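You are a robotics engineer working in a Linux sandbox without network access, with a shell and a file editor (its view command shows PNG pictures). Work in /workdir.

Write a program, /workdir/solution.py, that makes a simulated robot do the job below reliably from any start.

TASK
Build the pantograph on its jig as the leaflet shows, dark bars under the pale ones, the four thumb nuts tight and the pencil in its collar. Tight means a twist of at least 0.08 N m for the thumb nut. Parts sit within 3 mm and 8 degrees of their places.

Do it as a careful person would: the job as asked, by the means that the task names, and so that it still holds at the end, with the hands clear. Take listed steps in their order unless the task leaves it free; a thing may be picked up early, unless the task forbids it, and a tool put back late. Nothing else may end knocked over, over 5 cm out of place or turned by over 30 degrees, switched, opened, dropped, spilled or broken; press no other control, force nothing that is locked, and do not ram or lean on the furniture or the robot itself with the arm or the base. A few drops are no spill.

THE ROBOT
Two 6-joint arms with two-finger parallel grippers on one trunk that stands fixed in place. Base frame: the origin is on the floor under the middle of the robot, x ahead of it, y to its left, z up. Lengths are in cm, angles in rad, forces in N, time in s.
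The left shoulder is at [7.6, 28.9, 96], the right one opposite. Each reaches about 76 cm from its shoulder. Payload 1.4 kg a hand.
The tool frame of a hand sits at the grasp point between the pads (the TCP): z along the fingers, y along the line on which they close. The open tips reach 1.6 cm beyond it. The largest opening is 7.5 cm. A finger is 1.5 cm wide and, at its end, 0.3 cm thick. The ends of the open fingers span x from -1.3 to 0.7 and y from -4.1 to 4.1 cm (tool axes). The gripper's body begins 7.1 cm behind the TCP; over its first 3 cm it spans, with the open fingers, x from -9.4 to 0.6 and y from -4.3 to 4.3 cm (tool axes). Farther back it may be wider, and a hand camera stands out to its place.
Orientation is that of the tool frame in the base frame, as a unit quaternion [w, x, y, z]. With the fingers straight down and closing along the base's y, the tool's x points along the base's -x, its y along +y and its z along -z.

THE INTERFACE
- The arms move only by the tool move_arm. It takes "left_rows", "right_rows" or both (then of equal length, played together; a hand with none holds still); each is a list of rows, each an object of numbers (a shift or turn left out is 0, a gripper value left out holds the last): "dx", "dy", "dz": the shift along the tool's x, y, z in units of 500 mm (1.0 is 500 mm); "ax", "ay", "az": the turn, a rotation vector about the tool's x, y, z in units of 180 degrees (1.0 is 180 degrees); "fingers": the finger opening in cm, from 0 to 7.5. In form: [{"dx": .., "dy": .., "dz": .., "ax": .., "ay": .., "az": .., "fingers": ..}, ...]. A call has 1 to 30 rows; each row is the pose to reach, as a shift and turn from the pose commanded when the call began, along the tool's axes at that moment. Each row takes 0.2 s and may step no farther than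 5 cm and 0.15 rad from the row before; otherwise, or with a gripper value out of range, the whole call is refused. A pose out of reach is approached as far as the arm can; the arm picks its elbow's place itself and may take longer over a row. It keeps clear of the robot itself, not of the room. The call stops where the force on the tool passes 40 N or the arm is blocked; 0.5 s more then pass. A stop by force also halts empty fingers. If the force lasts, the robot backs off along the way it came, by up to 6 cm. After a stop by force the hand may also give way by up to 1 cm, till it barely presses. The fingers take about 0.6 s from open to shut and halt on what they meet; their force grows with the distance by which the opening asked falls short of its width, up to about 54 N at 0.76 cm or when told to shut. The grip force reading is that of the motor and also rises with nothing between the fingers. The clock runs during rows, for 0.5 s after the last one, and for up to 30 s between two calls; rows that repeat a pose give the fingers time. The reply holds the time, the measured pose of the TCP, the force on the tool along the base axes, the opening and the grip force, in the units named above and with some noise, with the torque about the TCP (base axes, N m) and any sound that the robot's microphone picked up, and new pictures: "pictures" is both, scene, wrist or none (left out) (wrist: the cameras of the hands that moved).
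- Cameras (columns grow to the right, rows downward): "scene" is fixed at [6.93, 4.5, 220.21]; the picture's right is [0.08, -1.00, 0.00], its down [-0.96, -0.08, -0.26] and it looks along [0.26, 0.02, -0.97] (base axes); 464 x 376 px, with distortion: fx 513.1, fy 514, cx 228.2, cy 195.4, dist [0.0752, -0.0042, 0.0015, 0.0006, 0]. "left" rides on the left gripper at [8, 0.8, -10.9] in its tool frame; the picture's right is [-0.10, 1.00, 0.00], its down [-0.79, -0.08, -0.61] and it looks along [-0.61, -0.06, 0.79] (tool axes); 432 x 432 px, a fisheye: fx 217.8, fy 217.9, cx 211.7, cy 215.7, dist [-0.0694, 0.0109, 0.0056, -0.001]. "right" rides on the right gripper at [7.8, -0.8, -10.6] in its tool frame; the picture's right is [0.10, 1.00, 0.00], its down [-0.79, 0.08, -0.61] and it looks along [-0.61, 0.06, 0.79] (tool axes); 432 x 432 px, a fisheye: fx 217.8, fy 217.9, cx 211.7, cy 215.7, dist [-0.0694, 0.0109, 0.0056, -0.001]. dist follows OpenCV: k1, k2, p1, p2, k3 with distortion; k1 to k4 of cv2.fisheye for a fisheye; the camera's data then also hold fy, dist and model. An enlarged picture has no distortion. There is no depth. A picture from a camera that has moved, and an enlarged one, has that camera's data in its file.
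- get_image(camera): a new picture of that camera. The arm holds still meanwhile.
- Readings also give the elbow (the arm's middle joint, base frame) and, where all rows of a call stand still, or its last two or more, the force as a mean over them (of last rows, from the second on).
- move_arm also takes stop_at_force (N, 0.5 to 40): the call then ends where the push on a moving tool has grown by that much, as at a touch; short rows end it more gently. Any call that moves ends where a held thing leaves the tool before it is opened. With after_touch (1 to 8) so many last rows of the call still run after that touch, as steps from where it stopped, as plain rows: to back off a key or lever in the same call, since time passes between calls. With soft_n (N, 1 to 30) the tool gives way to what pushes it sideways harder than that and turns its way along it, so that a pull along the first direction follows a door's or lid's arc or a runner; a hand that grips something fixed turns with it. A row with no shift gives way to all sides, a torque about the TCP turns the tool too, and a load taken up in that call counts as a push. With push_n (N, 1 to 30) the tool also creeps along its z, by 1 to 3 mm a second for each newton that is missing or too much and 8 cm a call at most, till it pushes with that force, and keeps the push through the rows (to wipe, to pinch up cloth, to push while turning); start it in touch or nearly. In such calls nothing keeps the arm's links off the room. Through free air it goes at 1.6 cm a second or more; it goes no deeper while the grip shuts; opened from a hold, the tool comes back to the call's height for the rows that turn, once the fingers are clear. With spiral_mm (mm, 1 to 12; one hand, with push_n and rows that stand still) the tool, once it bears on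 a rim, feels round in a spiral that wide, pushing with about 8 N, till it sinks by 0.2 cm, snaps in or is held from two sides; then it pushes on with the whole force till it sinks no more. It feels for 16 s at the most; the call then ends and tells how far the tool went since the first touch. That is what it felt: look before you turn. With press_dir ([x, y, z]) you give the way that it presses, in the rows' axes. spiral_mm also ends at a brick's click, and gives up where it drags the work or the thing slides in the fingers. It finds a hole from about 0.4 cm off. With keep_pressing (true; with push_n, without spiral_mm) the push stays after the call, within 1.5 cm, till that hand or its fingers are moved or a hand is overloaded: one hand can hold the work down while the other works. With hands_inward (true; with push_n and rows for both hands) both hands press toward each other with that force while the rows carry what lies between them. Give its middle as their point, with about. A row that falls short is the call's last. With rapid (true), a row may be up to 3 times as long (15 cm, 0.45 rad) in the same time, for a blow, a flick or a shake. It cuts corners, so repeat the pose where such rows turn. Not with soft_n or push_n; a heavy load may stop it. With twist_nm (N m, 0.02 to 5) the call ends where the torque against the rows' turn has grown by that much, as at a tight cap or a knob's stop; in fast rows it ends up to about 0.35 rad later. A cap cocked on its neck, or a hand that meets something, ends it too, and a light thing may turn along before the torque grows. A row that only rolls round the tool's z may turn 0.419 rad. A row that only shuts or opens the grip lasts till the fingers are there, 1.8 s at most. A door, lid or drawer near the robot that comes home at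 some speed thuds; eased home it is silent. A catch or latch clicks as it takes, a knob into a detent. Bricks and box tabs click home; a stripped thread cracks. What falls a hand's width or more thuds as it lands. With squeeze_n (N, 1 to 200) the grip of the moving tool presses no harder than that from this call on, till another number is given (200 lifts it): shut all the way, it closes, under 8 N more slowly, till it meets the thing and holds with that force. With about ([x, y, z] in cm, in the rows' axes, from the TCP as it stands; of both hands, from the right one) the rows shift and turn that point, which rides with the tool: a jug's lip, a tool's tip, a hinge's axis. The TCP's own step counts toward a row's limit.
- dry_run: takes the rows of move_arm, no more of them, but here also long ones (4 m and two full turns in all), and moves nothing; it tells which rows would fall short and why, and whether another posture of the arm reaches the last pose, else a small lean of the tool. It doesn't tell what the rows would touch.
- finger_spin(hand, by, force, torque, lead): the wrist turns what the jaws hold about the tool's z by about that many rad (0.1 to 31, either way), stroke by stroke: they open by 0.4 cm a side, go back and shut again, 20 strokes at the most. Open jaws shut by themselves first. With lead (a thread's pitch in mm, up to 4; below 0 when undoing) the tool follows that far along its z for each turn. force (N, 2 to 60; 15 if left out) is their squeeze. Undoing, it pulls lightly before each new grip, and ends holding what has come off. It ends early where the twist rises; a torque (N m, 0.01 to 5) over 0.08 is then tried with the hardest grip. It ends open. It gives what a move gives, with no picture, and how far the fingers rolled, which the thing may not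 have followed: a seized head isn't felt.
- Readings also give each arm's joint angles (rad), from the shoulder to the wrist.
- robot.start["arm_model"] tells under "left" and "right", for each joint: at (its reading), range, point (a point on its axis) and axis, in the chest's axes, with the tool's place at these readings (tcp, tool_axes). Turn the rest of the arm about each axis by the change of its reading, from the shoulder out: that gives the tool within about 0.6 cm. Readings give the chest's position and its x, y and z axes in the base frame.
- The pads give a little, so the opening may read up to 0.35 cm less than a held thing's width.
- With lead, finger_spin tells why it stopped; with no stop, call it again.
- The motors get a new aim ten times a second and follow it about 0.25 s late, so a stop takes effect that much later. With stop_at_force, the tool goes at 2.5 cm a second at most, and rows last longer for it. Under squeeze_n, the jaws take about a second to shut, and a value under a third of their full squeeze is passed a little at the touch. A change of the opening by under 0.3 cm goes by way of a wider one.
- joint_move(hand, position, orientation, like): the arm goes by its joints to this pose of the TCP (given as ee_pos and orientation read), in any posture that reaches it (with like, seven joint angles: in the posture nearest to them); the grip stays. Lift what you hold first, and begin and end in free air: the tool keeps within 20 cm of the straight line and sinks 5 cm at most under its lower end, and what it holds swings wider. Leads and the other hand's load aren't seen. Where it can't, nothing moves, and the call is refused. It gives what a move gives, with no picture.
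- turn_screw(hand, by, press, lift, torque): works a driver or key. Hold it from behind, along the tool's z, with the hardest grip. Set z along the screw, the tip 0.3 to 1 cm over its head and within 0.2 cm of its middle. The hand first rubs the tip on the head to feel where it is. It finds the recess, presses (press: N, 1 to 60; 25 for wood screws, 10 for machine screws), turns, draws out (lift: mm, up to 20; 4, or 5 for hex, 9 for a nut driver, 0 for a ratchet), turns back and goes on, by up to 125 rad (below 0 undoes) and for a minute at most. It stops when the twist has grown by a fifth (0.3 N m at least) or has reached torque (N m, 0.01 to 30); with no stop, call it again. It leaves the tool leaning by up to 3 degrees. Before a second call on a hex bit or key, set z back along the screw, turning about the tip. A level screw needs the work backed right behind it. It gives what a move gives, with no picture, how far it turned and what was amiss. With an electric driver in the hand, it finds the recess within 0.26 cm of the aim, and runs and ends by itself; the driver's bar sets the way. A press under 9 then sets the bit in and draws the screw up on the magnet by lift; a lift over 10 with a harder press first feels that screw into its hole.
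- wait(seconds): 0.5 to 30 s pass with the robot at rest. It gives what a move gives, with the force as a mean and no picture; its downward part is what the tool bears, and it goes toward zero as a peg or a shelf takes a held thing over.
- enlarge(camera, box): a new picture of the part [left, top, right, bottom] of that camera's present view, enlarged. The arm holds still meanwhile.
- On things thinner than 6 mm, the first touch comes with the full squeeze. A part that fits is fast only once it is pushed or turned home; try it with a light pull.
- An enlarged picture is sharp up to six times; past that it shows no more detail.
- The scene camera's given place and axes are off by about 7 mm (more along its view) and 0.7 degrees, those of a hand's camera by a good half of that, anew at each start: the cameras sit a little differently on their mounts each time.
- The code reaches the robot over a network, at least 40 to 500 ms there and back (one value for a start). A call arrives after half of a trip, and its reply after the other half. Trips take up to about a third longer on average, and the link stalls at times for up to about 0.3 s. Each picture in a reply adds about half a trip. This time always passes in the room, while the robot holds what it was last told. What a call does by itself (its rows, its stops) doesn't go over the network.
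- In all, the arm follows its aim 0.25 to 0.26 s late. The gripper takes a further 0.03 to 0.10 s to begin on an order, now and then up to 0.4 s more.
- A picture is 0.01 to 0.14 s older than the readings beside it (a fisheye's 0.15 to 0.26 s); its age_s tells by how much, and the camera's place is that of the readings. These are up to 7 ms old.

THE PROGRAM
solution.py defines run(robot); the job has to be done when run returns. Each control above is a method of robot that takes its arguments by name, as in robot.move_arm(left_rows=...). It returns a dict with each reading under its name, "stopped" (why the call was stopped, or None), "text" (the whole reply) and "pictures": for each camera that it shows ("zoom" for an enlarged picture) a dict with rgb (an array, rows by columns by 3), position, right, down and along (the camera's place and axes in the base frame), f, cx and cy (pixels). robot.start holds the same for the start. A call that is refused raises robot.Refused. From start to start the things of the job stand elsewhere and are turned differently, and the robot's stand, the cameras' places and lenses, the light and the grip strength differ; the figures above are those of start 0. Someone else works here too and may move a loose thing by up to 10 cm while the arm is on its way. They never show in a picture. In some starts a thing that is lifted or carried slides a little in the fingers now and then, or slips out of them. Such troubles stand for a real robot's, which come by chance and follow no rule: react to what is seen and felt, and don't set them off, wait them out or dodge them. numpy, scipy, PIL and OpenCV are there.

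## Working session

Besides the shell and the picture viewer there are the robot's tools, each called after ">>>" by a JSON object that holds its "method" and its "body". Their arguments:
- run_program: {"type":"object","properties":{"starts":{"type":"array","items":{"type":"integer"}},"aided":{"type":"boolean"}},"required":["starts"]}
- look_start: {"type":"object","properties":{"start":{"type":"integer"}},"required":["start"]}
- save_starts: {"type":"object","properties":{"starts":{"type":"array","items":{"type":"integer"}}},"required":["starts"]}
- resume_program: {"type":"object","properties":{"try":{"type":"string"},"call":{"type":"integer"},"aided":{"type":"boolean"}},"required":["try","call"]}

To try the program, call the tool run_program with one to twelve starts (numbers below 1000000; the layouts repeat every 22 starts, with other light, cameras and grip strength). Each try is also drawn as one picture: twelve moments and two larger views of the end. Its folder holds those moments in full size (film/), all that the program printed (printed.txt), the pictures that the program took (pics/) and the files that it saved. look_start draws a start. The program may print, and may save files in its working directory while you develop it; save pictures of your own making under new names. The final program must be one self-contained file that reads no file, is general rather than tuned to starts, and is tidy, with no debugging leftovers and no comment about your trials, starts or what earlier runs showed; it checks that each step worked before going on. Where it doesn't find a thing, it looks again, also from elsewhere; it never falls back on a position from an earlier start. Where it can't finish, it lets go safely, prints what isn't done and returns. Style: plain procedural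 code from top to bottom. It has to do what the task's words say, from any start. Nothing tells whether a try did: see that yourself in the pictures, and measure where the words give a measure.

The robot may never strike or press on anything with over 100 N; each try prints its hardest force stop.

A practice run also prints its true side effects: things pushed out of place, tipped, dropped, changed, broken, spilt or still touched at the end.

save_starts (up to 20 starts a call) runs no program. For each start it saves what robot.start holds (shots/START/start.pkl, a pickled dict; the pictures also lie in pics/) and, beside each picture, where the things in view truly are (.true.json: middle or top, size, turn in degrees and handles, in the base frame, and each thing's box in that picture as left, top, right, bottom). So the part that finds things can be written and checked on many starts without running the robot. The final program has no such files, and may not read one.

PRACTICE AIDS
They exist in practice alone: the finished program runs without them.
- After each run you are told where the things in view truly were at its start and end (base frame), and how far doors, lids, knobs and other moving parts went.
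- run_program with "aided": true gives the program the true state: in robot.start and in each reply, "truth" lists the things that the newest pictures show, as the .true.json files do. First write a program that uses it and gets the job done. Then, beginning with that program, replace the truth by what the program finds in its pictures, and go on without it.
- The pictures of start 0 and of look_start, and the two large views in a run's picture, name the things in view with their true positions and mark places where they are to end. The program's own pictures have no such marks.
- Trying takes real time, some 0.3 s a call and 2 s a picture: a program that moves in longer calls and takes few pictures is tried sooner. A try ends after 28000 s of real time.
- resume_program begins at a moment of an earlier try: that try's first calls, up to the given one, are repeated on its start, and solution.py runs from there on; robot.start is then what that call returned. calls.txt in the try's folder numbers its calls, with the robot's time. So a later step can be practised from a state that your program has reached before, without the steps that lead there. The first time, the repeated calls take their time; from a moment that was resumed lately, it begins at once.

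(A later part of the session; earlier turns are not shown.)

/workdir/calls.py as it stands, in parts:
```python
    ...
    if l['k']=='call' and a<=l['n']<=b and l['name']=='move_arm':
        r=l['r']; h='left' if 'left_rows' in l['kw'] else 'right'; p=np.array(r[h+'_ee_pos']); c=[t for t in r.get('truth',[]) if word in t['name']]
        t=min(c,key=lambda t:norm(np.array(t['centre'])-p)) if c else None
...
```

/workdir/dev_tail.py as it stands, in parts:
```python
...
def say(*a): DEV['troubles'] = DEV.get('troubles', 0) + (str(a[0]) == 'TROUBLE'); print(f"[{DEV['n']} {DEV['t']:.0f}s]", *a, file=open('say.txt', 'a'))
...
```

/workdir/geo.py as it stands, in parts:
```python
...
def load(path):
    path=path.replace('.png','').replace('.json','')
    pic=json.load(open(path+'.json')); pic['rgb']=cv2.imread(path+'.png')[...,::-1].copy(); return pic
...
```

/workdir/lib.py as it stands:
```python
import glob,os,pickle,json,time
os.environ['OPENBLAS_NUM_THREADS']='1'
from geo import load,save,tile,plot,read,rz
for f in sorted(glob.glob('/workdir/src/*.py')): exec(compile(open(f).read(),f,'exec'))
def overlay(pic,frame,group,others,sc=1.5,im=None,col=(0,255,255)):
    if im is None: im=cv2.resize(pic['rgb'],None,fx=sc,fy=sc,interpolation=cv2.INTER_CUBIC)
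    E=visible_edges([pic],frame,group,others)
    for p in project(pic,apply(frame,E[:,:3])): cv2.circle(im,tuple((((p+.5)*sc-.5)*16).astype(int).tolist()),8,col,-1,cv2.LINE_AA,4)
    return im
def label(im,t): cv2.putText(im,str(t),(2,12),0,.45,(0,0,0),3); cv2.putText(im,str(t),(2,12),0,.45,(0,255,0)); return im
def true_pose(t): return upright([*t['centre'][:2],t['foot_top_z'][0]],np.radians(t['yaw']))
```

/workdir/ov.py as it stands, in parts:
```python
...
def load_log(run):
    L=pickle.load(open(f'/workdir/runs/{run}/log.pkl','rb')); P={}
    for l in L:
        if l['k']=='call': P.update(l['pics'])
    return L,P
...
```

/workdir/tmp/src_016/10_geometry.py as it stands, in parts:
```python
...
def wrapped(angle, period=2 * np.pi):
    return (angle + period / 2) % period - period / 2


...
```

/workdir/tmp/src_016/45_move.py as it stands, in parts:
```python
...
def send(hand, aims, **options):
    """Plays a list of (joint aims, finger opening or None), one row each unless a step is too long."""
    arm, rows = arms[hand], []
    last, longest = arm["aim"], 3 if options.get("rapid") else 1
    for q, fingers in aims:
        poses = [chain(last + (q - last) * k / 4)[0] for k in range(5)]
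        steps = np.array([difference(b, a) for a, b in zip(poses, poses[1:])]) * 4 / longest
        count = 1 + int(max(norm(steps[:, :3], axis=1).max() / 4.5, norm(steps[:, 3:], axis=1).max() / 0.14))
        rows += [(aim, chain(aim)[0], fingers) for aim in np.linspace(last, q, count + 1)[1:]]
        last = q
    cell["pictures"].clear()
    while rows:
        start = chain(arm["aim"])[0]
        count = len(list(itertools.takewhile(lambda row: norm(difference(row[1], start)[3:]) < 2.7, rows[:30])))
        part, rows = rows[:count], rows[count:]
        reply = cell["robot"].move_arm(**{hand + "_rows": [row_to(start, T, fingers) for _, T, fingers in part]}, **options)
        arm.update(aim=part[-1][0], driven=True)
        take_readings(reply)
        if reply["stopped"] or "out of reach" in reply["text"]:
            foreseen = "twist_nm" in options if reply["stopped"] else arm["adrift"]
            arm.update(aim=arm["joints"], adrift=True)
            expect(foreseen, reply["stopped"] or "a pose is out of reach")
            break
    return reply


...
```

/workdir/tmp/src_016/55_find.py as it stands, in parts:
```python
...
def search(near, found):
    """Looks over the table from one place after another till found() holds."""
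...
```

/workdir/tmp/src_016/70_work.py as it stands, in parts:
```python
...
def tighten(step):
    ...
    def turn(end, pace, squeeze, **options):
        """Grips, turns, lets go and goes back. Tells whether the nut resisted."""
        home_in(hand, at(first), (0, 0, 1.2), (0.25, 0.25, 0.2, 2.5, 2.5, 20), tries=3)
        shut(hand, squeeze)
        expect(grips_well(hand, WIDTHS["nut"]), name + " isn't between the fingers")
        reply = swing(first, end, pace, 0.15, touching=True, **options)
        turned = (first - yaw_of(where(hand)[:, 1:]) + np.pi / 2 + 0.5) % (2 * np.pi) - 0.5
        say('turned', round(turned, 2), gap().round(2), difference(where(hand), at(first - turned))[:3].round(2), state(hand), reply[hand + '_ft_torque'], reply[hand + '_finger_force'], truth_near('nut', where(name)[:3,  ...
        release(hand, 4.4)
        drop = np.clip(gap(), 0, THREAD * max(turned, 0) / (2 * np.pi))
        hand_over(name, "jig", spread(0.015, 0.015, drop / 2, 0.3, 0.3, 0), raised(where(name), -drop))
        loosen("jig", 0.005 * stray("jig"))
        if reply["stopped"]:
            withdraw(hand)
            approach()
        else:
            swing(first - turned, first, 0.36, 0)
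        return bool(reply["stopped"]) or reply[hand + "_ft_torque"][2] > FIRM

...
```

```bash
cd /workdir; cat sy.sh ed.py rp.py t8.py t34.py t35.py; ls runs | tail -12; ls
```

```text
#!/bin/bash
# sy.sh run from to [pattern]
awk -v a=$2 -v b=$3 '{n=substr($1,2)+0; if(n>=a&&n<=b) print}' /workdir/runs/$1/say.txt | grep -E "${4:-.}" | sed 's/  */ /g; s/\[ /[/g; s/ \]/]/g; s/\b0\././g' | cut -c1-${W:-190}
def sub(path,*pairs):
    s=open(path).read()
    for a,b in zip(pairs[::2],pairs[1::2]):
        assert s.count(a)==1,(s.count(a),a)
        s=s.replace(a,b)
    open(path,'w').write(s)
def fn(path,name,new):
    """replace a top-level function"""
    import re
    s=open(path).read(); m=re.search(r'^def '+name+r'\(.*?(?=^\n\n\S|\Z)',s,re.S|re.M); assert m,name
    s=s[:m.start()]+(new.strip('\n')+'\n' if new else '')+s[m.end()+(0 if new else 2):]; open(path,'w').write(s)
from ov import *
import copy
class Fake:
    def __init__(s,start): s.start=start
def restore(L,P,s):
    for st,k in ((things,'things'),(arms,'arms'),(cell,'cell')): st.clear(); st.update(copy.deepcopy(s[k]))
    cell['table']=cell['table'].astype(float); cell['robot']=Fake(L[0]['start']); cell['pictures']={k:dec(P[v]) for k,v in s['pics'].items()}
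def snaps(L): return [l for l in L if l['k']=='snap' and l['hand']]
def truths(L): return [t for l in L if l['k']=='call' for t in l['r'].get('truth',[])]+L[0]['start']['truth']
# offline planning over layouts
from lib import *
import lib,sys
from multiprocessing import Pool
def setup(i):
    class R: start=pickle.load(open(f'shots/{i}/start.pkl','rb'))
    begin(R); seen=[]; n={}
    for cam in ('scene','left','right'):
        for t in json.load(open(f'shots/{i}/pics/000_{cam}.true.json'))['things']:
            if t['centre'] in seen: continue
            seen.append(t['centre']); kind={'pantograph jig':'jig','pivot post':'post','thumb nut':'nut','red pencil stub':'pencil'}.get(t['name'],t['name'])
            if kind not in SHAPES: continue
            name=kind
            if kind in('post','nut'): name=f'{kind} {n.get(kind,0)}'; n[kind]=n.get(kind,0)+1
            put(name,kind,None,true_pose(t),np.eye(6)*1e-6)
            if kind=='pencil': put('block','block',None,raised(true_pose(t),-.5),np.eye(6)*1e-6)
    j=where('jig')[:2,3]; cell['table'][:]=(PLACES[...,0]>j[0]-21)&(PLACES[...,0]<j[0]+15)&(abs(PLACES[...,1]-j[1])<45)
    mid=np.mean([where(b)[:2,3] for b in BARS if b in things],0); cell['table'][0]*=norm(PLACES-mid,axis=2)>13
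def go(i):
    setup(i); out=[]; t0=time.time()
    for step in STEPS:
        kind,points=step; seat=seat_of(kind,points); s=''
        for _ in range(5):
            loose=[n for n,t in things.items() if t['kind']==kind and t['carrier'] is None]
            if not loose: s='none'; break
            plan=min((plan_move(n,where('jig')@seat) for n in loose),key=lambda p:p['cost']); name=plan['name']
            s+=f"{plan['hand'][0].upper()}{np.degrees(lean(where(name)@plan['grip'])):.0f}:{plan['cost']:.0f}"+('' if plan['stop'] is None else '>')
            if plan['cost']>14: s+='@%.0f,%.0f'%tuple(where(name)[:2,3])
            if plan['stop'] is None: hand_over(name,'jig',0,where('jig')@seat); cell['mounted'][step]=name; break
            hand_over(name,None,0,plan['stop'])
        if kind=='nut' and loose:
            try: h,t,a,b=stroke_plan(name,cell['mounted'].get(('post',points))); s+=f"[{h[0]}{np.degrees(t):.0f},{np.degrees(a-b):.0f}]"
            except Mishap: s+='[none]'
            hand_over(name,'jig',0,raised(where(name),-.6))
        out.append(s)
    print(i,' '.join(out[:4]),'|',' '.join(out[4:8]),'|',' '.join(out[8:12]),'|',out[12],f'{time.time()-t0:.0f}s',flush=True)
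if __name__=='__main__': Pool(2).map(go,list(map(int,sys.argv[1:])),1)
from rp import *
np.set_printoptions(suppress=True,linewidth=220,precision=2)
L,P=load_log('016_start83'); s=[l for l in L if l['k']=='snap' and l['n']==923][0]; restore(L,P,s); name='nut 2'; T=where(name)
print(T[:3,3],where('pencil')[:3,3],where('jig')[:3,3],np.degrees(arms['right']['errors'][:6]),where('right base')[:3,3],things['right']['pose'][:3,3])
for a,b in ((name,'jig'),(name,'pencil')):
    F,H=relation(a,b); print(a,b,where(a)[:3,3]-where(b)[:3,3],np.sqrt(np.diag(H@cell['doubt']@H.T))[:3])
maps=surroundings(name,T); ys=range(-5,26,5); print('  ',*[f'{y:9d}' for y in ys])
for tilt in (49,51,53,55,58):
    row=[]
    for yaw in ys:
        U=upright(T[:3,3],np.radians(yaw))@pinch((-.35,0,.35),0,np.radians(tilt)); row.append(f"{leeway(joints_for('right',U)):.2f}/{headroom(apply(U,hand_points(3.6)),maps[0]):.1f}".replace('0.','.').rjust(9))
    print(tilt,*row)
U=upright(T[:3,3],np.radians(10))@pinch((-.35,0,.35),0,np.radians(53)); p=apply(U,hand_points(3.6)); h=p[:,2]-maps[0][map_cells(p)]; k=np.argsort(h)[:4]; print(np.c_[hand_points(3.6)[k],p[k],h[k]])
from rp import *
np.set_printoptions(suppress=True,linewidth=220,precision=1)
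for run in sorted(glob.glob('runs/%s_*'%sys.argv[1])):
    L,P=load_log(run[5:]); S=[l for l in L if l['k']=='snap' and not l['hand']]; s=S[-1]; restore(L,P,s); jt=[t for t in truths(L) if 'jig' in t['name']][-2]; d=where('jig')[:2,3]-jt['centre'][:2]
    for h in HANDS:
        R=[]
        for l in L:
            if l['k']=='send' and l['hand']==h and l['T'][2,3]<83 and l['n']>300:
                rd=arms[h]['base']@chain(l['q'])[0]; T=tool_at(h,l['q'],np.zeros(6)); a=rd[:2,3]-arms[h]['base'][:2,3]; R.append([norm(a),(T[:2,3]-d-rd[:2,3])@unit(a),T[2,3]-rd[2,3]])
        R=np.array(R)
        if len(R)>60: print(run[-2:],h[0],'jig',d,'base',where(h+' base')[:3,3]-arms[h]['base'][:3,3]-[*d,0],'err',np.degrees(arms[h]['errors'][:6]),'sd',np.degrees(np.sqrt(np.diag(cell['doubt'])[arms[h]['at']][1:4])),'sag',np.degrees(arms[h]['errors'][19:22])*[10,5,1],'rad,z',*[R[(R[:,0]>a)&(R[:,0]<b),1:].mean(0) for a,b in((0,42),(42,52),(52,80)) if ((R[:,0]>a)&(R[:,0]<b)).any()])
015_start46
015_start49
016_start68
016_start71
016_start75
016_start77
016_start78
016_start80
016_start81
016_start82
016_start83
016_start84
calls.py
dev_tail.py
e1.py
e2.py
e3.py
e4.py
e5.py
ed.py
exp_head.py
geo.py
lib.py
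meas.py
mk.sh
mont.py
ov.py
pics
rp.py
runs
shots
solution.py
src
start0
sy.sh
t1.py
t10.py
t11.py
t12.py
t13.py
t13b.py
t13c.py
t14.py
t15.py
t16.py
t17.py
t18.py
t19.py
t2.py
t20.py
t21.py
t22.py
t23.py
t24.py
t25.py
t26.py
t27.py
t28.py
t29.py
t3.py
t30.py
t31.py
t32.py
t33.py
t34.py
t35.py
t4.py
t5.py
t6.py
t7.py
t8.py
t9.py
tmp
```

```bash
cd /workdir; for d in runs/016_*; do echo $d; grep -c turned $d/say.txt; grep strokes $d/say.txt; done; W=210 ./sy.sh 016_82 0 9999 'turned|STOPPED|strokes' | tail -50
```

```text
runs/016_start68
67
[419 638s] strokes right [ 38.     57.691 -46.309]
[618 1035s] strokes right [ 16.     87.455 -56.545]
[786 1366s] strokes right [   8.     109.702 -114.298]
[910 1614s] strokes right [   0.     120.263 -107.737]
runs/016_start71
44
[396 724s] strokes left [   8.     103.823 -116.177]
[518 997s] strokes left [   0.     118.161 -109.839]
[631 1250s] strokes left [   0.      96.356 -131.644]
[745 1508s] strokes left [   0.     106.113 -125.887]
runs/016_start75
0
runs/016_start77
83
[456 738s] strokes left [   8.      77.881 -146.119]
[580 999s] strokes right [ 16.    109.816 -58.184]
[727 1288s] strokes left [  16.      54.248 -105.752]
[996 1778s] strokes right [ 46.     72.781 -15.219]
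runs/016_start78
55
[417 689s] strokes right [  0.    133.833 -98.167]
[529 938s] strokes right [   0.     120.541 -107.459]
[661 1224s] strokes right [  8.    135.274 -88.726]
[784 1486s] strokes right [ 22.     71.783 -48.217]
runs/016_start80
56
[463 656s] strokes right [ 38.     91.212 -28.788]
[665 1042s] strokes left [   0.      81.027 -146.973]
[831 1348s] strokes right [  8.    135.594 -84.406]
[958 1592s] strokes right [  0.   153.81 -74.19]
runs/016_start81
93
[524 845s] strokes left [ 46.     19.104 -60.896]
[546 882s] strokes left [ 46.     19.116 -60.884]
[573 932s] strokes left [ 46.     19.102 -60.898]
[597 978s] strokes left [ 46.     11.088 -56.912]
[626 1029s] strokes left [ 46.     11.111 -52.889]
[735 1238s] strokes left [ 46.     11.104 -52.896]
[882 1539s] strokes left [ 28.     51.594 -84.406]
[1028 1860s] strokes right [ 42.     77.333 -18.667]
[1051 1905s] strokes right [ 42.     77.344 -18.656]
[1290 2378s] strokes left [   8.      80.185 -139.815]
runs/016_start82
150
[633 938s] strokes right [ 46.     57.307 -14.693]
[884 1414s] strokes left [ 38.     21.505 -82.495]
[1212 2029s] strokes right [ 22.     80.371 -47.629]
[1576 2666s] strokes right [ 22.     80.285 -47.715]
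[1791 2997s] strokes right [  8.    139.861 -84.139]
runs/016_start83
57
[502 842s] strokes right [ 38.     63.601 -32.399]
[696 1242s] strokes right [ 28.     90.211 -37.789]
[836 1565s] strokes right [   8.     121.549 -102.451]
runs/016_start84
94
[426 657s] strokes right [ 38.     66.821 -13.179]
[654 1098s] strokes left [  22.     43.32 -104.68]
[786 1386s] strokes right [  8.    134.879 -85.121]
[1058 1899s] strokes right [  8.    134.879 -89.121]
[1144 2043s] strokes right [  8.    147.514 -76.486]awk: fatal: cannot open file `/workdir/runs/016_82/say.txt' for reading: No such file or directory
```

```bash
cd /workdir; W=200 ./sy.sh 016_start82 1350 1600 'turned|STOPPED|strokes' | sed 's/lag.*w 2/w 2/; s/STOPPED.*/STOP/' | head -40; echo; W=200 ./sy.sh 016_start71 390 640 'turned|STOPPED|strokes' | sed 's/ F .*w 2/ w 2/' 
```

```text
[1359 2330s] turned .13 .04 [-.08 .08 -.] w 2.01 [.03, .01, .15] 38.2 ([56.2, -15.7], [78.8, 80.3], -4.0, 0)
[1364 2339s] turned .24 .03 [.07 .16 -.05] lag [.2 -1.3 1.1 -.9 1.1 1.] F [-.7, -.4, -.1] w 1.95 [.06, .04, .11] 34.0 ([56.2, -15.7], [78.8, 80.3], -4.0, 1)
[1369 2350s] STOP
[1369 2350s] turned 1.47 .03 [1.38 -.11 .35] lag [. . . . . .] F [1.6, 1.3, -.3] w .0 [-.02, .05, -.02] 44.5 ([56.0, -15.8], [78.8, 80.3], .0, 3)
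[1381 2370s] turned .13 .02 [.01 .13 .06] w 2.01 [.02, .02, .15] 39.6 ([56.2, -15.7], [78.8, 80.3], -4.0, 1)
[1386 2379s] turned .24 .01 [.02 .01 -.05] lag [.2 -.8 .3 -.5 .7 1.] F [2.2, .2, .0] w 1.95 [.03, -.01, .11] 35.0 ([56.2, -15.7], [78.8, 80.3], -4.0, 0)
[1392 2386s] STOP
[1392 2386s] turned .41 .02 [.09 .22 .19] lag [. . . . . .] F [-2.9, -1.0, .4] w 1.95 [-.04, .01, .11] 34.7 ([56.2, -15.8], [78.8, 80.3], -6.0, 1)
[1404 2403s] turned .13 .03 [.02 .11 .11] w 2.01 [-.02, .04, .14] 37.6 ([56.2, -15.7], [78.8, 80.3], -4.0, 0)
[1410 2414s] turned .24 .03 [.03 .15 -.01] lag [.2 -.5 .1 -.1 1.1 .6] F [2.2, .2, .5] w 1.95 [.03, .06, .09] 34.5 ([56.2, -15.7], [78.8, 80.3], -4.0, 0)
[1414 2420s] STOP
[1414 2420s] turned .35 .02 [.13 .2 .07] lag [. . . . . .] F [.1, .8, 1.7] w 1.95 [-.04, .05, .17] 33.1 ([56.2, -15.8], [78.8, 80.3], -6.0, 1)
[1426 2437s] turned .13 .02 [-.02 .23 .01] w 2.04 [.07, .05, .2] 39.3 ([56.2, -15.7], [78.8, 80.2], -5.0, 0)
[1430 2444s] turned .24 .02 [. .08 .15] lag [.2 -.5 .6 -.8 1. .7] F [4.1, .5, 1.5] w 1.95 [.0, .03, .1] 34.5 ([56.2, -15.7], [78.8, 80.3], -3.0, 0)
[1434 2451s] STOP
[1434 2451s] turned .34 .02 [.06 .1 -.04] lag [. . . . . .] F [-2.6, .2, 1.4] w 1.95 [-.03, -.04, .07] 32.5 ([56.2, -15.7], [78.8, 80.2], -5.0, 0)
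[1446 2466s] turned .13 .02 [-.06 .06 -.05] w 2.04 [.04, .03, .23] 38.3 ([56.2, -15.7], [78.8, 80.2], -5.0, 0)
[1450 2474s] turned .23 .02 [-.06 .02 .03] lag [.2 -. -.7 .2 1. 1.2] F [-1.3, -.3, .7] w 1.95 [.04, .01, .17] 34.5 ([56.2, -15.7], [78.8, 80.3], -4.0, 0)
[1454 2480s] STOP
[1454 2480s] turned .36 .02 [.01 .04 .05] lag [. . . . . .] F [-2.2, -.5, 2.0] w 1.98 [.0, .01, .05] 32.9 ([56.2, -15.7], [78.8, 80.3], -5.0, 1)
[1466 2496s] turned .13 .03 [-.01 .07 -.02] w 2.04 [-.01, .05, .19] 37.9 ([56.2, -15.7], [78.8, 80.2], -5.0, 0)
[1470 2504s] turned .24 .03 [-.06 -.06 -.32] lag [.3 -1.3 1.1 -1.2 .8 1.] F [3.7, .2, .4] w 1.98 [.02, .03, .13] 35.1 ([56.3, -15.7], [78.8, 80.3], -4.0, 1)
[1479 2519s] STOP
[1479 2519s] turned 2.05 .03 [1.3 -.94 -.2] lag [. . . . . .] F [5.5, 1.1, 1.1] w .0 [.0, .01, -.03] .1 ([56.1, -15.6], [78.8, 80.3], 1.0, 1)
[1491 2539s] turned .13 .02 [. .04 -.23] w 2.01 [.02, .0, .15] 38.4 ([56.2, -15.7], [78.8, 80.3], -4.0, 0)
[1497 2550s] turned .24 .02 [.04 .17 .17] lag [.1 -.3 .2 -.3 1.1 .5] F [4.1, .3, 2.5] w 1.95 [-.04, .04, .11] 34.2 ([56.2, -15.7], [78.8, 80.2], -3.0, 0)
[1504 2561s] STOP
[1504 2561s] turned .37 .01 [-.05 -.12 .18] lag [. . . . . .] F [-3.2, -.2, -.1] w 1.98 [.03, -.05, .11] 34.7 ([56.2, -15.7], [78.8, 80.2], -5.0, 0)
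[1518 2581s] turned .13 .02 [-.03 -. -.1] w 2.01 [-.02, .03, .18] 38.5 ([56.2, -15.7], [78.8, 80.2], -4.0, 0)
[1522 2589s] turned .24 .02 [.07 .16 -.03] lag [.2 -1. 1.1 -.9 1.2 .8] F [1.4, .7, 1.5] w 1.95 [.03, .01, .09] 45.8 ([56.2, -15.7], [78.8, 80.3], -4.0, 1)
[1527 2597s] STOP
[1527 2597s] turned .39 .01 [.09 .2 -.22] lag [. . . . . .] F [-2.5, .0, 2.7] w 1.98 [-.02, .03, .12] 34.9 ([56.1, -15.8], [78.8, 80.3], -5.0, 1)
[1539 2613s] turned .14 .02 [-.02 .01 -.] w 2.01 [.04, -.04, .16] 38.2 ([56.2, -15.7], [78.8, 80.3], -4.0, 0)
[1543 2620s] turned .24 .02 [-.11 -.07 .11] lag [.3 -.3 .2 -.8 .8 .6] F [1.0, -.8, 1.2] w 1.95 [-.03, .03, .15] 33.0 ([56.2, -15.7], [78.8, 80.2], -3.0, 0)
[1547 2627s] STOP
[1547 2627s] turned .31 .01 [-.01 .08 -.12] lag [. . . . . .] F [-2.4, -.6, 2.3] w 1.95 [-.03, .02, .12] 32.4 ([56.2, -15.7], [78.8, 80.2], -5.0, 0)
[1559 2643s] turned .13 .02 [.01 .07 -.11] w 2.01 [.01, .03, .18] 38.5 ([56.2, -15.7], [78.8, 80.3], -4.0, 0)
[1563 2650s] turned .24 .02 [.04 .12 -.13] lag [.2 -1. .9 -.6 1.3 .8] F [2.1, .8, 1.5] w 1.95 [.02, -.01, .13] 34.5 ([56.2, -15.7], [78.8, 80.3], -4.0, 1)
[1576 2666s] strokes right [22. 80.285 -47.715]
[1586 2688s] STOP

[396 724s] strokes left [8. 103.823 -116.177]
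[406 750s] turned 3.83 .64 [.06 .1 .11] lag [.1 -.4 -.2 .5 .1 .9] w 2.11 [.01, -.04, .03] 19.4 ([54.2, 27.0], [79.4, 80.8], -166.0, 0)
[413 766s] turned 3.83 .57 [.07 .03 -.2] lag [.1 -1. .2 .4 -.2 .8] w 2.11 [-.02, .01, .04] 19.5 ([54.3, 27.0], [79.3, 80.8], -26.0, 1)
[419 782s] turned 3.83 .51 [.08 .08 -.1] lag [.1 -.9 .2 .3 -. .8] w 2.11 [-.02, .0, .05] 18.2 ([54.3, 27.0], [79.2, 80.7], 117.0, 1)
[428 801s] turned 3.83 .46 [.02 .1 -.16] lag [.1 -.9 .1 .3 -.1 .6] w 2.01 [-.02, -.01, .01] 20.3 ([54.2, 27.0], [79.2, 80.6], -93.0, 0)
[435 818s] turned 3.83 .4 [-.05 .02 -.09] lag [.1 -.9 .5 -.2 -.2 .8] w 2.01 [.0, -.02, .07] 17.8 ([54.2, 27.0], [79.1, 80.5], 42.0, 0)
[443 836s] turned 3.83 .34 [-.1 -.06 .03] lag [.1 -.9 .7 -.6 -.6 .8] F [3.9, -1.9, -.2] w 1.97 [.01, .02, .06] 20.4 ([54.2, 27.0], [79.1, 80.5], 178.0, 1)
[449 854s] turned 3.83 .28 [.02 .1 -.08] lag [. -.8 .2 .1 -.2 .9] F [2.5, -.1, -1.3] w 1.97 [-.03, .03, .03] 31.2 ([54.2, 27.0], [79.0, 80.4], -45.0, 0)
[457 872s] turned 3.83 .22 [.01 .33 .04] lag [-. -.8 .3 -. -. .6] w 2.04 [.0, .01, .07] 31.0 ([54.1, 27.0], [78.9, 80.4], 96.0, 1)
[464 891s] turned 3.83 .16 [.03 .1 .] lag [.1 -.6 -.1 .4 -.2 .8] w 2.07 [.01, .0, .02] 31.3 ([54.2, 27.0], [78.9, 80.3], -124.0, 0)
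[470 908s] STOPPED move_arm stopped in row 11 (left hand): the torque grew by the amount asked; the commanded pose is now the measured one
[470 908s] turned 3.75 .1 [-.07 .06 .01] lag [. . . . . .] F [-.6, -.5, .4] w 1.97 [.01, .02, .13] 29.3 ([54.2, 27.1], [78.8, 80.3], 49.0, 2)
[483 937s] turned .12 .07 [.1 -.14 .17] lag [.3 .3 .1 -.9 -.3 2.2] w 2.07 [.0, -.02, .33] 41.5 ([54.2, 27.0], [78.8, 80.2], 47.0, 0)
[518 997s] strokes left [. 118.161 -109.839]
[528 1022s] turned 3.97 .62 [-.01 .07 .06] lag [.1 -.4 -. -.1 .4 1.] w 2.11 [-.03, -.02, .07] 18.9 ([46.1, 34.7], [79.4, 80.8], 121.0, 1)
[534 1038s] turned 3.97 .56 [.05 -.05 -.15] lag [.1 -.9 .5 -.5 . 1.] w 2.11 [-.06, -.01, .04] 18.2 ([46.2, 34.7], [79.3, 80.7], -104.0, 1)
[540 1053s] turned 3.97 .5 [-.04 -.09 -.14] lag [.1 -.6 . -.2 -.1 .9] w 2.11 [-.06, .03, .02] 18.5 ([46.2, 34.7], [79.2, 80.7], 32.0, 0)
[548 1070s] turned 3.97 .46 [-.01 -.07 -.13] lag [.1 -.8 .3 -.5 . .9] w 2.11 [-.01, .0, .09] 18.7 ([46.2, 34.7], [79.2, 80.6], 166.0, 0)
[555 1087s] turned 3.97 .4 [-.05 .05 -.05] lag [. -.4 -.1 -.1 .1 .7] w 2.11 [-.05, .03, .07] 19.4 ([46.2, 34.8], [79.1, 80.5], -60.0, 1)
[561 1103s] turned 3.97 .34 [-.05 .04 .05] lag [.1 -.5 .2 -.6 .3 1.1] w 2.11 [.02, .02, .05] 20.3 ([46.2, 34.8], [79.1, 80.5], 73.0, 1)
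[567 1120s] turned 3.97 .27 [-.08 -.02 .01] lag [.1 -.4 .1 -.6 .1 .8] w 2.07 [.02, -.02, .06] 31.1 ([46.2, 34.8], [79.0, 80.4], -153.0, 1)
[575 1138s] turned 3.97 .23 [-.09 -.01 -.11] lag [.1 -.5 -. -.2 .1 1.1] w 2.07 [-.01, .01, .02] 31.4 ([46.2, 34.8], [78.9, 80.4], -20.0, 1)
[581 1156s] turned 3.97 .17 [-. -.05 -.2] lag [.1 -.9 .4 -.5 -.1 .9] w 2.07 [-.01, .0, .05] 32.0 ([46.3, 34.8], [78.9, 80.3], 114.0, 1)
[587 1171s] STOPPED move_arm stopped in row 4 (left hand): the torque grew by the amount asked; the commanded pose is now the measured one
[587 1171s] turned 2.82 .1 [-.06 -.06 -.16] lag [. . . . . .] F [-2.4, .8, -3.5] w 1.97 [.02, .03, .04] 31.9 ([46.1, 34.8], [78.8, 80.3], -16.0, 1)
[600 1197s] turned .12 .09 [.05 -.04 .01] lag [.2 .2 -.4 -.1 -.3 2.1] w 2.07 [.03, -.03, .31] 41.4 ([46.2, 34.8], [78.8, 80.3], -19.0, 0)
[631 1250s] strokes left [. 96.356 -131.644]
```

```bash
cd /workdir; grep -h NOTE runs/016_*/say.txt | cut -c1-150 | head; cat > t36.py <<'E'
import re,glob,sys
for f in sorted(glob.glob(f'runs/{sys.argv[1]}_*/say.txt')):
    out='';stop='';on=False;k=0
    for l in open(f):
        if 'strokes' in l: out+='\n'+f[14:16]+' t'+re.findall(r'\[\s*(\d+)\.',l)[0]+':'; on=False;k=0
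        if 'STOPPED' in l: stop='S' if 'torque' in l else 'X'; on=True
        if ' turned ' in l:
            a=l.split(); m=re.search(r'w (\S+) \[(.*?)\] (\S+) \(.*\], (\S+), (\d+)\)',l)
            if on and k<7 and m: out+=f" {stop}{a[3]}/g{a[4]}/T{m[2].split()[-1]}/y{float(m[4]):.0f}".replace('0.','.')
            k+=on; stop=''
        if 'confirm nut' in l and on: out+=' END y'+l.split(',')[-2]; on=False
    print(out,end='')
E
python3 t36.py 016
```

```text
[1050 1890s] NOTE ['right hand out of reach, approached as far as the arm can: row 8 (row 8: joint 4 at its end (1 is at the shoulder); short by 1.4 c

68 t38: S.48/g.03/T.14/y13 .13/g.05/T.23/y13 .23/g.05/T.24/y13 END y 17.0
68 t16: X2.4/g.07/T-.04/y-28 .13/g.06/T.21/y-34 .21/g.06/T.34/y-36 END y -31.0
68 t8: S3.2/g.13/T.06/y46 .1/g.09/T.54/y43 END y 48.0
68 t0: X1.55/g.04/T-.02/y-129 .12/g.06/T.18/y-134 .2/g.05/T.41/y-137 END y -130.0
71 t8: S3.75/g.1/T.13/y49 .12/g.07/T.33/y47 END y 57.0
71 t0: S2.82/g.1/T.04/y-16 .12/g.09/T.31/y-19 END y -14.0
71 t0: S3.07/g.1/T.0/y48 .12/g.06/T.26/y44 END y 48.0
71 t0: X4.02/g.06/T-.03/y132 .11/g.05/T.37/y125 END y 130.0
77 t8: S2.57/g.07/T.16/y136 .13/g.05/T.21/y137 .22/g.05/T.36/y135 END y 141.0
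77 t16: S.79/g.05/T.08/y-83 .11/g.06/T.42/y-85 END y -79.0
77 t16: S2.73/g.1/T.27/y-75 .14/g.1/T.14/y-73 .24/g.1/T.17/y-73 X1.64/g.09/T-.01/y-69 .14/g.1/T.12/y-73 .23/g.1/T.19/y-73 S.4/g.1/T-.06/y-72 END y -70.0
77 t46: S.46/g.06/T.18/y-62 .13/g.06/T.3/y-62 END y -57.0
78 t0:
78 t0: X3.97/g.08/T-.06/y53 .11/g.06/T.32/y46 END y 51.0
78 t8: S3.2/g.12/T.02/y117 .1/g.11/T.47/y114 END y 120.0
78 t22: END y 29.0
80 t38: S.23/g.02/T-.06/y28 .13/g.02/T.33/y24 END y 29.0
80 t0: S3.37/g.05/T.03/y-86 .12/g.05/T.17/y-85 .2/g.05/T.4/y-89 END y -82.0
80 t8: X2.32/g.04/T-.02/y-54 .12/g.08/T.32/y-58 END y -54.0
80 t0: S2.8/g.14/T.03/y-27 .1/g.13/T.35/y-29 END y -22.0
81 t46:
81 t46:
81 t46:
81 t46:
81 t46:
81 t46:
81 t28: X1.83/g.02/T.0/y77 .1/g.06/T.56/y69 END y 77.0
81 t42:
81 t42: S.45/g.03/T.19/y76 .13/g.04/T.22/y76 .23/g.04/T.25/y77 END y 81.0
81 t8: S3.61/g.16/T.04/y78 .12/g.13/T.41/y75 END y 81.0
82 t46: S.3/g.05/T.17/y-115 .13/g.06/T.13/y-111 .22/g.06/T.28/y-114 END y -107.0
82 t38: S.48/g.01/T.2/y159 .13/g.04/T.21/y160 .24/g.04/T.1/y162 S.44/g.04/T.02/y161 .13/g.05/T.22/y160 .24/g.05/T.11/y162 S.4/g.04/T.21/y159 END y 164.0
82 t22: S1.96/g.04/T.16/y-6 .13/g.04/T.15/y-4 .24/g.03/T.11/y-4 X1.47/g.03/T-.02/y0 .13/g.02/T.15/y-4 .24/g.01/T.11/y-4 S.41/g.02/T.11/y-6 END y -2.0
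82 t22: X1.44/g.03/T-.08/y1 .13/g.02/T.1/y-4 .24/g.01/T.1/y-3 S.37/g.01/T.05/y-5 .13/g.01/T.18/y-5 .24/g.01/T.12/y-3 X1.6/g.01/T-.01/y1 END y -2.0
82 t8:
83 t38: S.32/g.06/T-.03/y-11 .13/g.07/T.21/y-13 .22/g.06/T.43/y-15 END y -9.0
83 t28: S.9/g.07/T.21/y-112 .1/g.07/T.65/y-113 END y -106.0
83 t8: S3.04/g.12/T-.04/y-100 .12/g.09/T.27/y-105 END y -100.0
84 t38: S.65/g.08/T.18/y-81 .13/g.08/T.27/y-81 END y -75.0
84 t22: S1.31/g.1/T.13/y172 .11/g.1/T.39/y170 END y 176.0
84 t8: S3.66/g.14/T.05/y100 .15/g.09/T.04/y101 .23/g.09/T.21/y98 X1.56/g.08/T-.04/y104 .14/g.08/T.07/y102 .23/g.08/T.23/y99 S.33/g.08/T-.06/y102 END y 103.0
84 t8: S.35/g.03/T-.01/y102 .14/g.03/T.11/y102 .22/g.03/T.25/y99 END y 105.0
84 t8: S3.05/g.16/T-.02/y-85 .11/g.14/T.33/y-89 END y -83.0
```

```bash
cd /workdir; cat > t37.py <<'E'
from rp import *
for run in sys.argv[1:]:
    L,P=load_log(run); on=False; out=''; last=None
    for l in L:
        if l['k']=='snap' and not l['hand']: 
            if out: print(run[-2:],out[:330]); out=''
            on=False
        if l['k']!='call': continue
        r=l['r']
        if r.get('stopped') and 'twist_nm' in l['kw']:
            h='left' if 'left_rows' in l['kw'] else 'right'
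            if not on: p=np.array(r[h+'_ee_pos'][:2]); last=None
            on=True
        if on:
            g=lambda w:[t for t in r.get('truth',[]) if w in t['name'] and norm(np.array(t['centre'][:2])-p)<4]
            n,o=g('nut'),g('post')
            if n and o and h+'_ft_torque' in r:
                v=(round(wrapped(n[0]['yaw']-o[0]['yaw'],360)),round(o[0]['yaw']))
                if v!=last: out+=f" {'S' if r.get('stopped') else ''}{v[0]}|{v[1]}({r[h+'_ft_torque'][2]})".replace('0.','.')
                last=v
    if out: print(run[-2:],out[:330])
E
python3 t37.py 016_start71 016_start68 016_start83 016_start82 016_start84; python3 - <<'E'
import pickle
L=pickle.load(open('/workdir/runs/016_start71/log.pkl','rb'))
c=[l for l in L if l['k']=='call' and l['r'].get('truth')][-3]
for t in c['r']['truth']:
    if 'nut' in t['name']: print(t); break
E
```

```text
71  S144|-95(.13) 144|-90(.02) 144|-97(.33) 144|-87(.03)
71  S-12|-4(.04) -12|-2(-.06) -12|-7(.31) -12|-2(.0)
71  S-130|178(.0) -129|-180(.01) -130|174(.26) -129|177(.02)
71  S-48|180(-.03) -48|-180(-.03) -48|177(.0) -48|173(.37) -48|178(-.01)
68  S19|-6(.14) 20|1(-.02) 19|-6(.23) 19|0(.0) 19|-6(.24) 19|-2(-.01)
68  S61|-89(-.04) 61|-90(-.04) 61|-88(.01) 61|-95(.21) 61|-93(.03) 61|-91(-.01) 61|-97(.34) 61|-92(.06)
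68  S51|-5(.06) 51|-3(.0) 50|-3(.05) 51|-8(.54) 51|-3(.01)
68  S141|90(-.02) 141|89(-.04) 142|92(-.01) 141|85(.18) 141|87(.01) 141|92(-.02) 140|83(.41) 140|90(-.04)
83  S173|176(-.03) 173|178(-.02) 173|180(-.02) 173|174(.21) 173|176(-.01) 173|180(.02) 173|172(.43) 173|178(-.01)
83  S-14|-98(.21) -13|-93(.0) -14|-94(.03) -14|-99(.65) -13|-92(.0) -14|-92(-.01)
83  S-7|-93(-.04) -7|-91(-.08) -8|-97(.27) -7|-93(-.01)
82  S161|84(.17) 162|90(-.02) 163|93(-.01) 163|86(.13) 163|87(-.01) 163|93(-.07) 162|84(.28) 162|91(.0)
82  S165|-6(.2) 166|-2(.02) 165|-1(.06) 166|-6(.21) 166|-3(.0) 165|-2(-.03) 166|-4(.1) 166|-3(.02) 166|-2(.01) S166|-5(.02) 166|-3(-.05) 166|-2(-.02) 166|-6(.22) 166|-3(.02) 166|-2(-.02) 166|-4(.11) 166|-3(.0) 165|-2(-.02) S166|-7(.21) 166|0(-.01) 166|1(-.01) 165|-4(.11) 166|-3(-.02) 165|-2(-.05) 166|-4(.08) 166|-3(-.01) 165|-2(-.0
82  S-90|84(.16) -90|90(-.01) -90|86(.15) -89|87(-.01) -90|88(-.05) -90|86(.11) -89|87(-.01) -90|88(.0) S-90|90(-.02) -90|91(-.07) -89|85(.15) -89|87(.02) -90|86(.11) -89|87(.01) S-90|84(.11) -90|88(-.01) -90|86(.14) -89|87(.04) -90|86(.09) -89|87(.0) S-90|84(.17) -89|87(-.03) -90|88(.0) -89|84(.2) -90|88(-.02) -89|86(.1) -89|87(.0
82  S-89|90(-.08) -89|91(-.03) -90|86(.1) -89|87(.01) -89|88(-.03) -89|86(.1) -89|87(.01) -90|88(-.02) S-90|85(.05) -89|87(.0) -90|88(.01) -90|85(.18) -89|87(-.01) -90|88(.02) -89|86(.12) -89|87(.0) -90|88(.01) S-89|90(-.01) -89|89(-.03) -89|90(.0) -90|86(.13) -89|87(.03) -90|88(.03) -90|86(.14) -89|87(-.02) S-90|85(.1) -89|87(.01)
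84  S-165|84(.18) -165|91(.01) -164|90(.01) -165|84(.27) -164|89(-.05)
84  S-92|-96(.13) -92|-93(-.02) -93|-92(.04) -93|-97(.39) -92|-92(-.01)
84  S-76|176(.05) -75|177(-.05) -76|177(.04) -75|177(.0) -73|-176(-.05) -76|174(.21) -76|178(.02) -74|-177(-.08) S-76|180(-.04) -76|179(-.04) -75|-176(-.11) -75|177(.07) -74|177(.03) -75|174(.23) -75|177(-.01) -76|-176(-.07) S-75|177(-.06) -76|179(-.05) -71|-180(.04) -71|175(.17) -71|177(.0) -69|-179(.01) -75|174(.21) -75|177(.01) 
84  S-76|178(-.01) -75|-180(-.04) -74|-176(-.1) -74|176(.11) -74|177(-.03) -74|-176(-.13) -76|175(.25) -75|-180(.03)
84  S-172|87(-.02) -172|89(-.03) -172|90(.04) -172|83(.33) -172|89(-.02)
{'name': 'thumb nut', 'centre': [46.2, 34.8, 79.5], 'size': [2.2, 2.2, 1.4], 'yaw': -12.0, 'tilt': 0, 'foot_top_z': [78.8, 80.2]}
```

```bash
cd /workdir; W=200 ./sy.sh 016_start78 480 530 'turned|STOPPED|strokes' | sed 's/ F .*w 2/ w 2/' | tail -4;  W=200 ./sy.sh 016_start78 880 1000 'turned|STOPPED|strokes' | sed 's/ F .*w 2/ w 2/' | tail -4; W=200 ./sy.sh 016_start81 840 882 'turned|STOPPED|strokes' | sed 's/ F .*w 2/ w 2/' | tail -4; W=170 ./sy.sh 016_start81 524 600 'turned|STOPPED|strokes|TROUBLE|home' | sed 's/ F .*w 2/ w 2/'
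```

```text
[485 860s] turned 4.02 .06 [-.11 -.59 .15] lag [.2 .1 . -1. -1.5 1.8] F [-.1, -1.6, 1.7] w 1.94 [-.06, .0, .26] 31.1 ([41.4, -18.7], [78.8, 80.3], 147.0, 2)
[490 871s] turned .13 .0 [-.03 .02 .11] lag [.1 .3 -.4 -.2 -.1 1.5] F [.1, -.5, .0] w 1.94 [-.05, .04, .21] 43.1 ([41.4, -18.8], [78.9, 80.3], 147.0, 0)
[494 879s] turned .2 .0 [-.13 .25 .09] lag [-.1 .4 -.5 -.4 -.2 2.5] F [-.3, -.9, -.3] w 1.94 [.01, -.01, .39] 41.6 ([41.5, -18.7], [79.1, 80.5], 145.0, 1)
[529 938s] strokes right [. 120.541 -107.459]
[883 1733s] turned 2.04 .06 [-.4 .65 .11] lag [-.2 .7 -.3 -.2 1.5 2.6] w 2.05 [.05, -.05, .41] 33.7 ([57.5, -19.5], [78.8, 80.3], 84.0, 2)
[889 1746s] turned .14 .03 [-.03 . -.01] lag [.2 -.9 .6 -.8 .5 1.1] F [2.8, -.1, 1.4] w 1.94 [-.02, .03, .15] 43.7 ([57.5, -19.6], [78.8, 80.3], 88.0, 1)
[893 1754s] turned .2 .03 [-.04 .14 -.1] lag [.1 -.8 .2 -.6 1.1 3.1] F [2.3, -.2, .4] w 1.94 [.0, .1, .52] 42.7 ([57.4, -19.5], [78.8, 80.3], 84.0, 1)
[882 1539s] strokes left [28. 51.594 -84.406]
[524 845s] strokes left [46. 19.104 -60.896]
[531 857s] home left 1 nudges .3 from [-.15 -.02 -.27] to [.01 .06 -.06] [.7 -.7 .9]
[533 862s] turned 1.39 .65 [-. .08 .24] lag [-. .7 -.2 -.2 .2 .7] w 2.12 [-.07, -.05, .02] 20.8 ([64.3, 6.8], [79.6, 81.2], 79.0, 2)
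[538 871s] home left 3 nudges 9.7 from [2.05 -1.83 .26] to [2.42 -2.07 1.2] [-4.7 -5.8 -.]
[539 874s] TROUBLE nut 1 isn't between the fingers
[546 882s] strokes left [46. 19.116 -60.884]
[553 896s] home left 1 nudges .4 from [.09 -.04 .23] to [-.09 .04 .02] [.5 .4 -.6]
[555 901s] turned 1.39 .62 [.14 .05 -.03] lag [. .3 -.4 .4 .5 .7] F [-5.9, 1.1, -.1] w 1.99 [-.01, -.04, .08] 18.7 ([64.4, 6.9], [79.4, 80.8], 6.0, 1)
[558 907s] home left 1 nudges 1.0 from [.57 .42 -.15] to [.04 .25 -.07] [.2 .2 .7]
[560 912s] turned 1.39 .6 [. .02 -.12] lag [. .5 -.8 .5 -. .8] w 2.09 [.0, -.05, .03] 20.2 ([64.4, 6.8], [79.4, 80.8], -71.0, 2)
[565 921s] home left 3 nudges 7.8 from [1.95 -1.94 .5] to [1.92 -1.95 .54] [-4.9 -4.4 -.6]
[566 923s] TROUBLE nut 1 isn't between the fingers
[573 932s] strokes left [46. 19.102 -60.898]
[579 943s] home left 0 nudges .7 from [-.17 -.04 -.01] to [-.17 -.04 -.01] [.9 .1 -.1]
[581 950s] turned 1.39 .57 [.32 -.15 .02] lag [.1 .1 .2 .6 .2 .8] w 2.0 [.01, -.02, .07] 20.3 ([64.6, 6.8], [79.3, 80.8], -131.0, 2)
[584 955s] home left 1 nudges .8 from [-.31 .19 -.15] to [-.17 .12 -.16] [.5 .1 .5]
[586 961s] turned 1.39 .54 [.19 -.21 .17] lag [.1 .5 -.3 .7 .1 .6] w 2.04 [-.05, -.09, .02] 18.9 ([64.5, 6.8], [79.4, 80.8], 150.0, 1)
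[589 966s] home left 1 nudges .6 from [.61 -.64 -.12] to [.03 .16 .06] [1. -. -.1]
[590 969s] TROUBLE nut 1 isn't between the fingers
[597 978s] strokes left [46. 11.088 -56.912]
```

```bash
cd /workdir; python3 t35.py 016 | cut -c1-200; cat ov.py | head -40; python3 - <<'E'
import pickle,numpy as np
L=pickle.load(open('/workdir/runs/016_start71/log.pkl','rb'))
print({k:(v if k!='scene' else 0) for k,v in [l for l in L if l['k']=='obs'][5].items()}.keys())
print(L[0]['start']['arm_model']['left'])
E
```

```text
68 r jig [-0.9 -1.1] base [ 0.6  1.1 -0.1] err [ 0.1  0.5 -0.2  1.8  3.7  0.8] sd [0.2 0.3 0.1] sag [0.3 0.2 0.2] rad,z [-0.4 -0.2] [-0.2 -0.2] [-0.1 -0.5]
71 l jig [-0.  -0.4] base [-0.5  0.8 -0.3] err [ 1.   0.  -0.1 -0.9  5.5  2.4] sd [0.2 0.3 0.1] sag [ 0.5 -0.1  0.1] rad,z [-0.   0.2] [-0.1  0. ] [-0.6 -0.1]
77 l jig [ 0.5 -0.4] base [-0.3  0.3 -0.2] err [-0.3  0.2  0.3 -0.9 -0.8 -3.8] sd [0.4 0.4 0.2] sag [ 0.4  0.  -0. ] rad,z [-0.2  0. ] [ 0.  -0.1] [-0.3 -0.2]
77 r jig [ 0.5 -0.4] base [-0.6  0.3 -0.2] err [ 0.6 -0.1 -0.1 -0.9  3.2  2.2] sd [0.4 0.3 0.2] sag [0.5 0.1 0.2] rad,z [ 0. -0.] [-0.  -0.1] [-0.1 -0.1]
78 r jig [0.3 0.3] base [-0.7 -0.4 -0.4] err [ 0.  -0.2  0.  -1.5 -1.5 -1.1] sd [0.2 0.3 0.1] sag [ 0.6 -0.   0.1] rad,z [0.  0.1] [-0.   0.1] [-0.1  0.1]
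80 l jig [-0.6  1.6] base [ 0.5 -1.4 -0.5] err [2.1 0.4 0.6 3.7 0.7 1.2] sd [0.4 0.4 0.2] sag [ 0.4 -0.1  0.1] rad,z [-1.1 -0.1] [-0.8 -0.6]
80 r jig [-0.6  1.6] base [-0.1 -1.9 -0.1] err [ 1.8 -0.6 -0.  -2.5 -1.4  1.7] sd [0.3 0.3 0.2] sag [0.6 0.  0.2] rad,z [0.1 0.3] [-0.1  0.1] [-0.1  0.3]
81 l jig [0.5 0.5] base [-0.1 -0.5 -0.1] err [ 1.1  0.7 -0.4  0.6  1.9  2.4] sd [0.3 0.4 0.1] sag [0.4 0.2 0.1] rad,z [ 0.1 -0.1] [-0.2 -0.2] [-0.2 -0.4]
81 r jig [0.5 0.5] base [-0.7 -0.7  0.2] err [ 0.2  0.2  0.3 -2.3 -0.4  0.2] sd [0.4 0.4 0.2] sag [0.2 0.1 0.1] rad,z [-0.4  0.7] [-0.2  0.2] [-0.2  0.2]
82 l jig [0.2 0.6] base [ 0.2 -0.6 -0.1] err [ 1.1  0.2 -0.3  2.   1.2  2.5] sd [0.5 0.5 0.2] sag [0.3 0.3 0. ] rad,z [-0.3 -0.4] [-0.8 -0.3] [-0.5 -0.8]
82 r jig [0.2 0.6] base [-0.7 -0.7 -0.2] err [ 1.2  0.3 -0.5 -1.7  1.6  0.5] sd [0.3 0.3 0.1] sag [0.5 0.1 0.1] rad,z [0.1 0.2] [0.  0.1] [-0.1  0.2]
83 r jig [1.  0.3] base [-1.6 -0.5  0.1] err [ 0.2  1.  -1.2 -2.9 -0.6  1.2] sd [0.3 0.3 0.1] sag [0.1 0.1 0.1] rad,z [0.1 0.3] [-0.   0.2] [-0.2  0.4]
84 l jig [0.7 0.1] base [-0.7 -0.4 -0.1] err [ 0.8 -0.5 -0.2 -0.4  0.9  0.8] sd [0.4 0.5 0.2] sag [ 0.5 -0.1  0.1] rad,z [0. 0.] [-0.2 -0. ] [-0.2  0. ]
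84 r jig [0.7 0.1] base [-0.4 -0.3 -0.1] err [ 0.5 -0.5  0.3 -1.7  0.3 -0.6] sd [0.3 0.3 0.1] sag [0.5 0.  0.2] rad,z [0.  0.2] [0.1 0. ] [-0.   0.1]
# python3 ov.py run cols scale n1 n2 ... (n or n:name ; prefix r = raw)
from lib import *
import sys
def load_log(run):
    L=pickle.load(open(f'/workdir/runs/{run}/log.pkl','rb')); P={}
    for l in L:
        if l['k']=='call': P.update(l['pics'])
    return L,P
def dec(p): return dict(p,rgb=cv2.imdecode(p['rgb'],1))
def shp(kind,op): return hand_shape(round(op,2)) if kind=='hand' else SHAPES[kind]
def parts(l): return [(shp(*l['scene'][l['name']][:2]),pose())],[(shp(k,o),T) for n,(k,o,T) in l['scene'].items() if n!=l['name']]
def gam(im): return np.clip(255*(im/255.)**.7,0,255).astype(np.uint8)
if __name__=='__main__':
    cols=int(sys.argv[2]); sc=float(sys.argv[3]); ims=[]; L,P=load_log(sys.argv[1])
    for a in sys.argv[4:]:
        if 'start' in a: L,P=load_log(a); continue
        raw=a[0]=='r'; n,_,nm=a.lstrip('r').partition(':'); n=int(n)
        ls=[l for l in L if l['k']=='obs' and l['n']==n and nm in l['name']]
        if raw or not ls:
            for k in P:
                if k.split('_')[0]==str(n): ims.append(label(cv2.resize(gam(dec(P[k])['rgb']),None,fx=sc,fy=sc,interpolation=cv2.INTER_CUBIC if sc>1 else cv2.INTER_AREA),k))
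            continue
        l=ls[-1]; p=dec(P[l['pics'][-1]]); g,o=parts(l); p['rgb']=gam(p['rgb'])
        ims.append(label(overlay(p,l['found'],g,o,sc),f"{n} {l['name']} {l['met']:.2f}"))
    save('/workdir/tmp/a.png',tile(ims,cols))
dict_keys(['k', 'n', 'name', 'pics', 'scene', 'frame', 'doubt', 'found', 'after', 'met', 'camera', 'T'])
{'at': [0.1583, 0.07138, 0.0, 1.83574, 1.23185, 1.5701, 0.15289], 'range': [[-2.58309, 3.01942], [-1.53589, 2.05949], [0.0, 0.0], [0.03491, 3.05433], [-1.53589, 1.53589], [0.03491, 3.10669], [-2.05949, 2.05949]], 'point': [[6.0, 30.0, -4.09], [7.97, 29.68, 0.0], [7.97, 29.68, 0.0], [9.83, 29.38, 26.33], [34.63, 25.43, 23.91], [38.55, 24.8, 16.52], [34.66, 25.42, 12.98]], 'axis': [[0.0, 0.0, -1.0], [0.1577, 0.9875, 0.0], [0.0, 0.0, 0.0], [0.1577, 0.9875, 0.0], [0.1577, 0.9875, 0.0], [0.9875, -0.1577, 0.0026], [-0.0025, 0.001, 1.0]], 'slides': [False, False, False, False, False, False, False], 'tcp': [30.29, 25.43, -0.13], 'tool_axes': [[-1.0, 0.0055, -0.0025], [0.0055, 1.0, -0.001], [0.0025, -0.001, -1.0]]}
```

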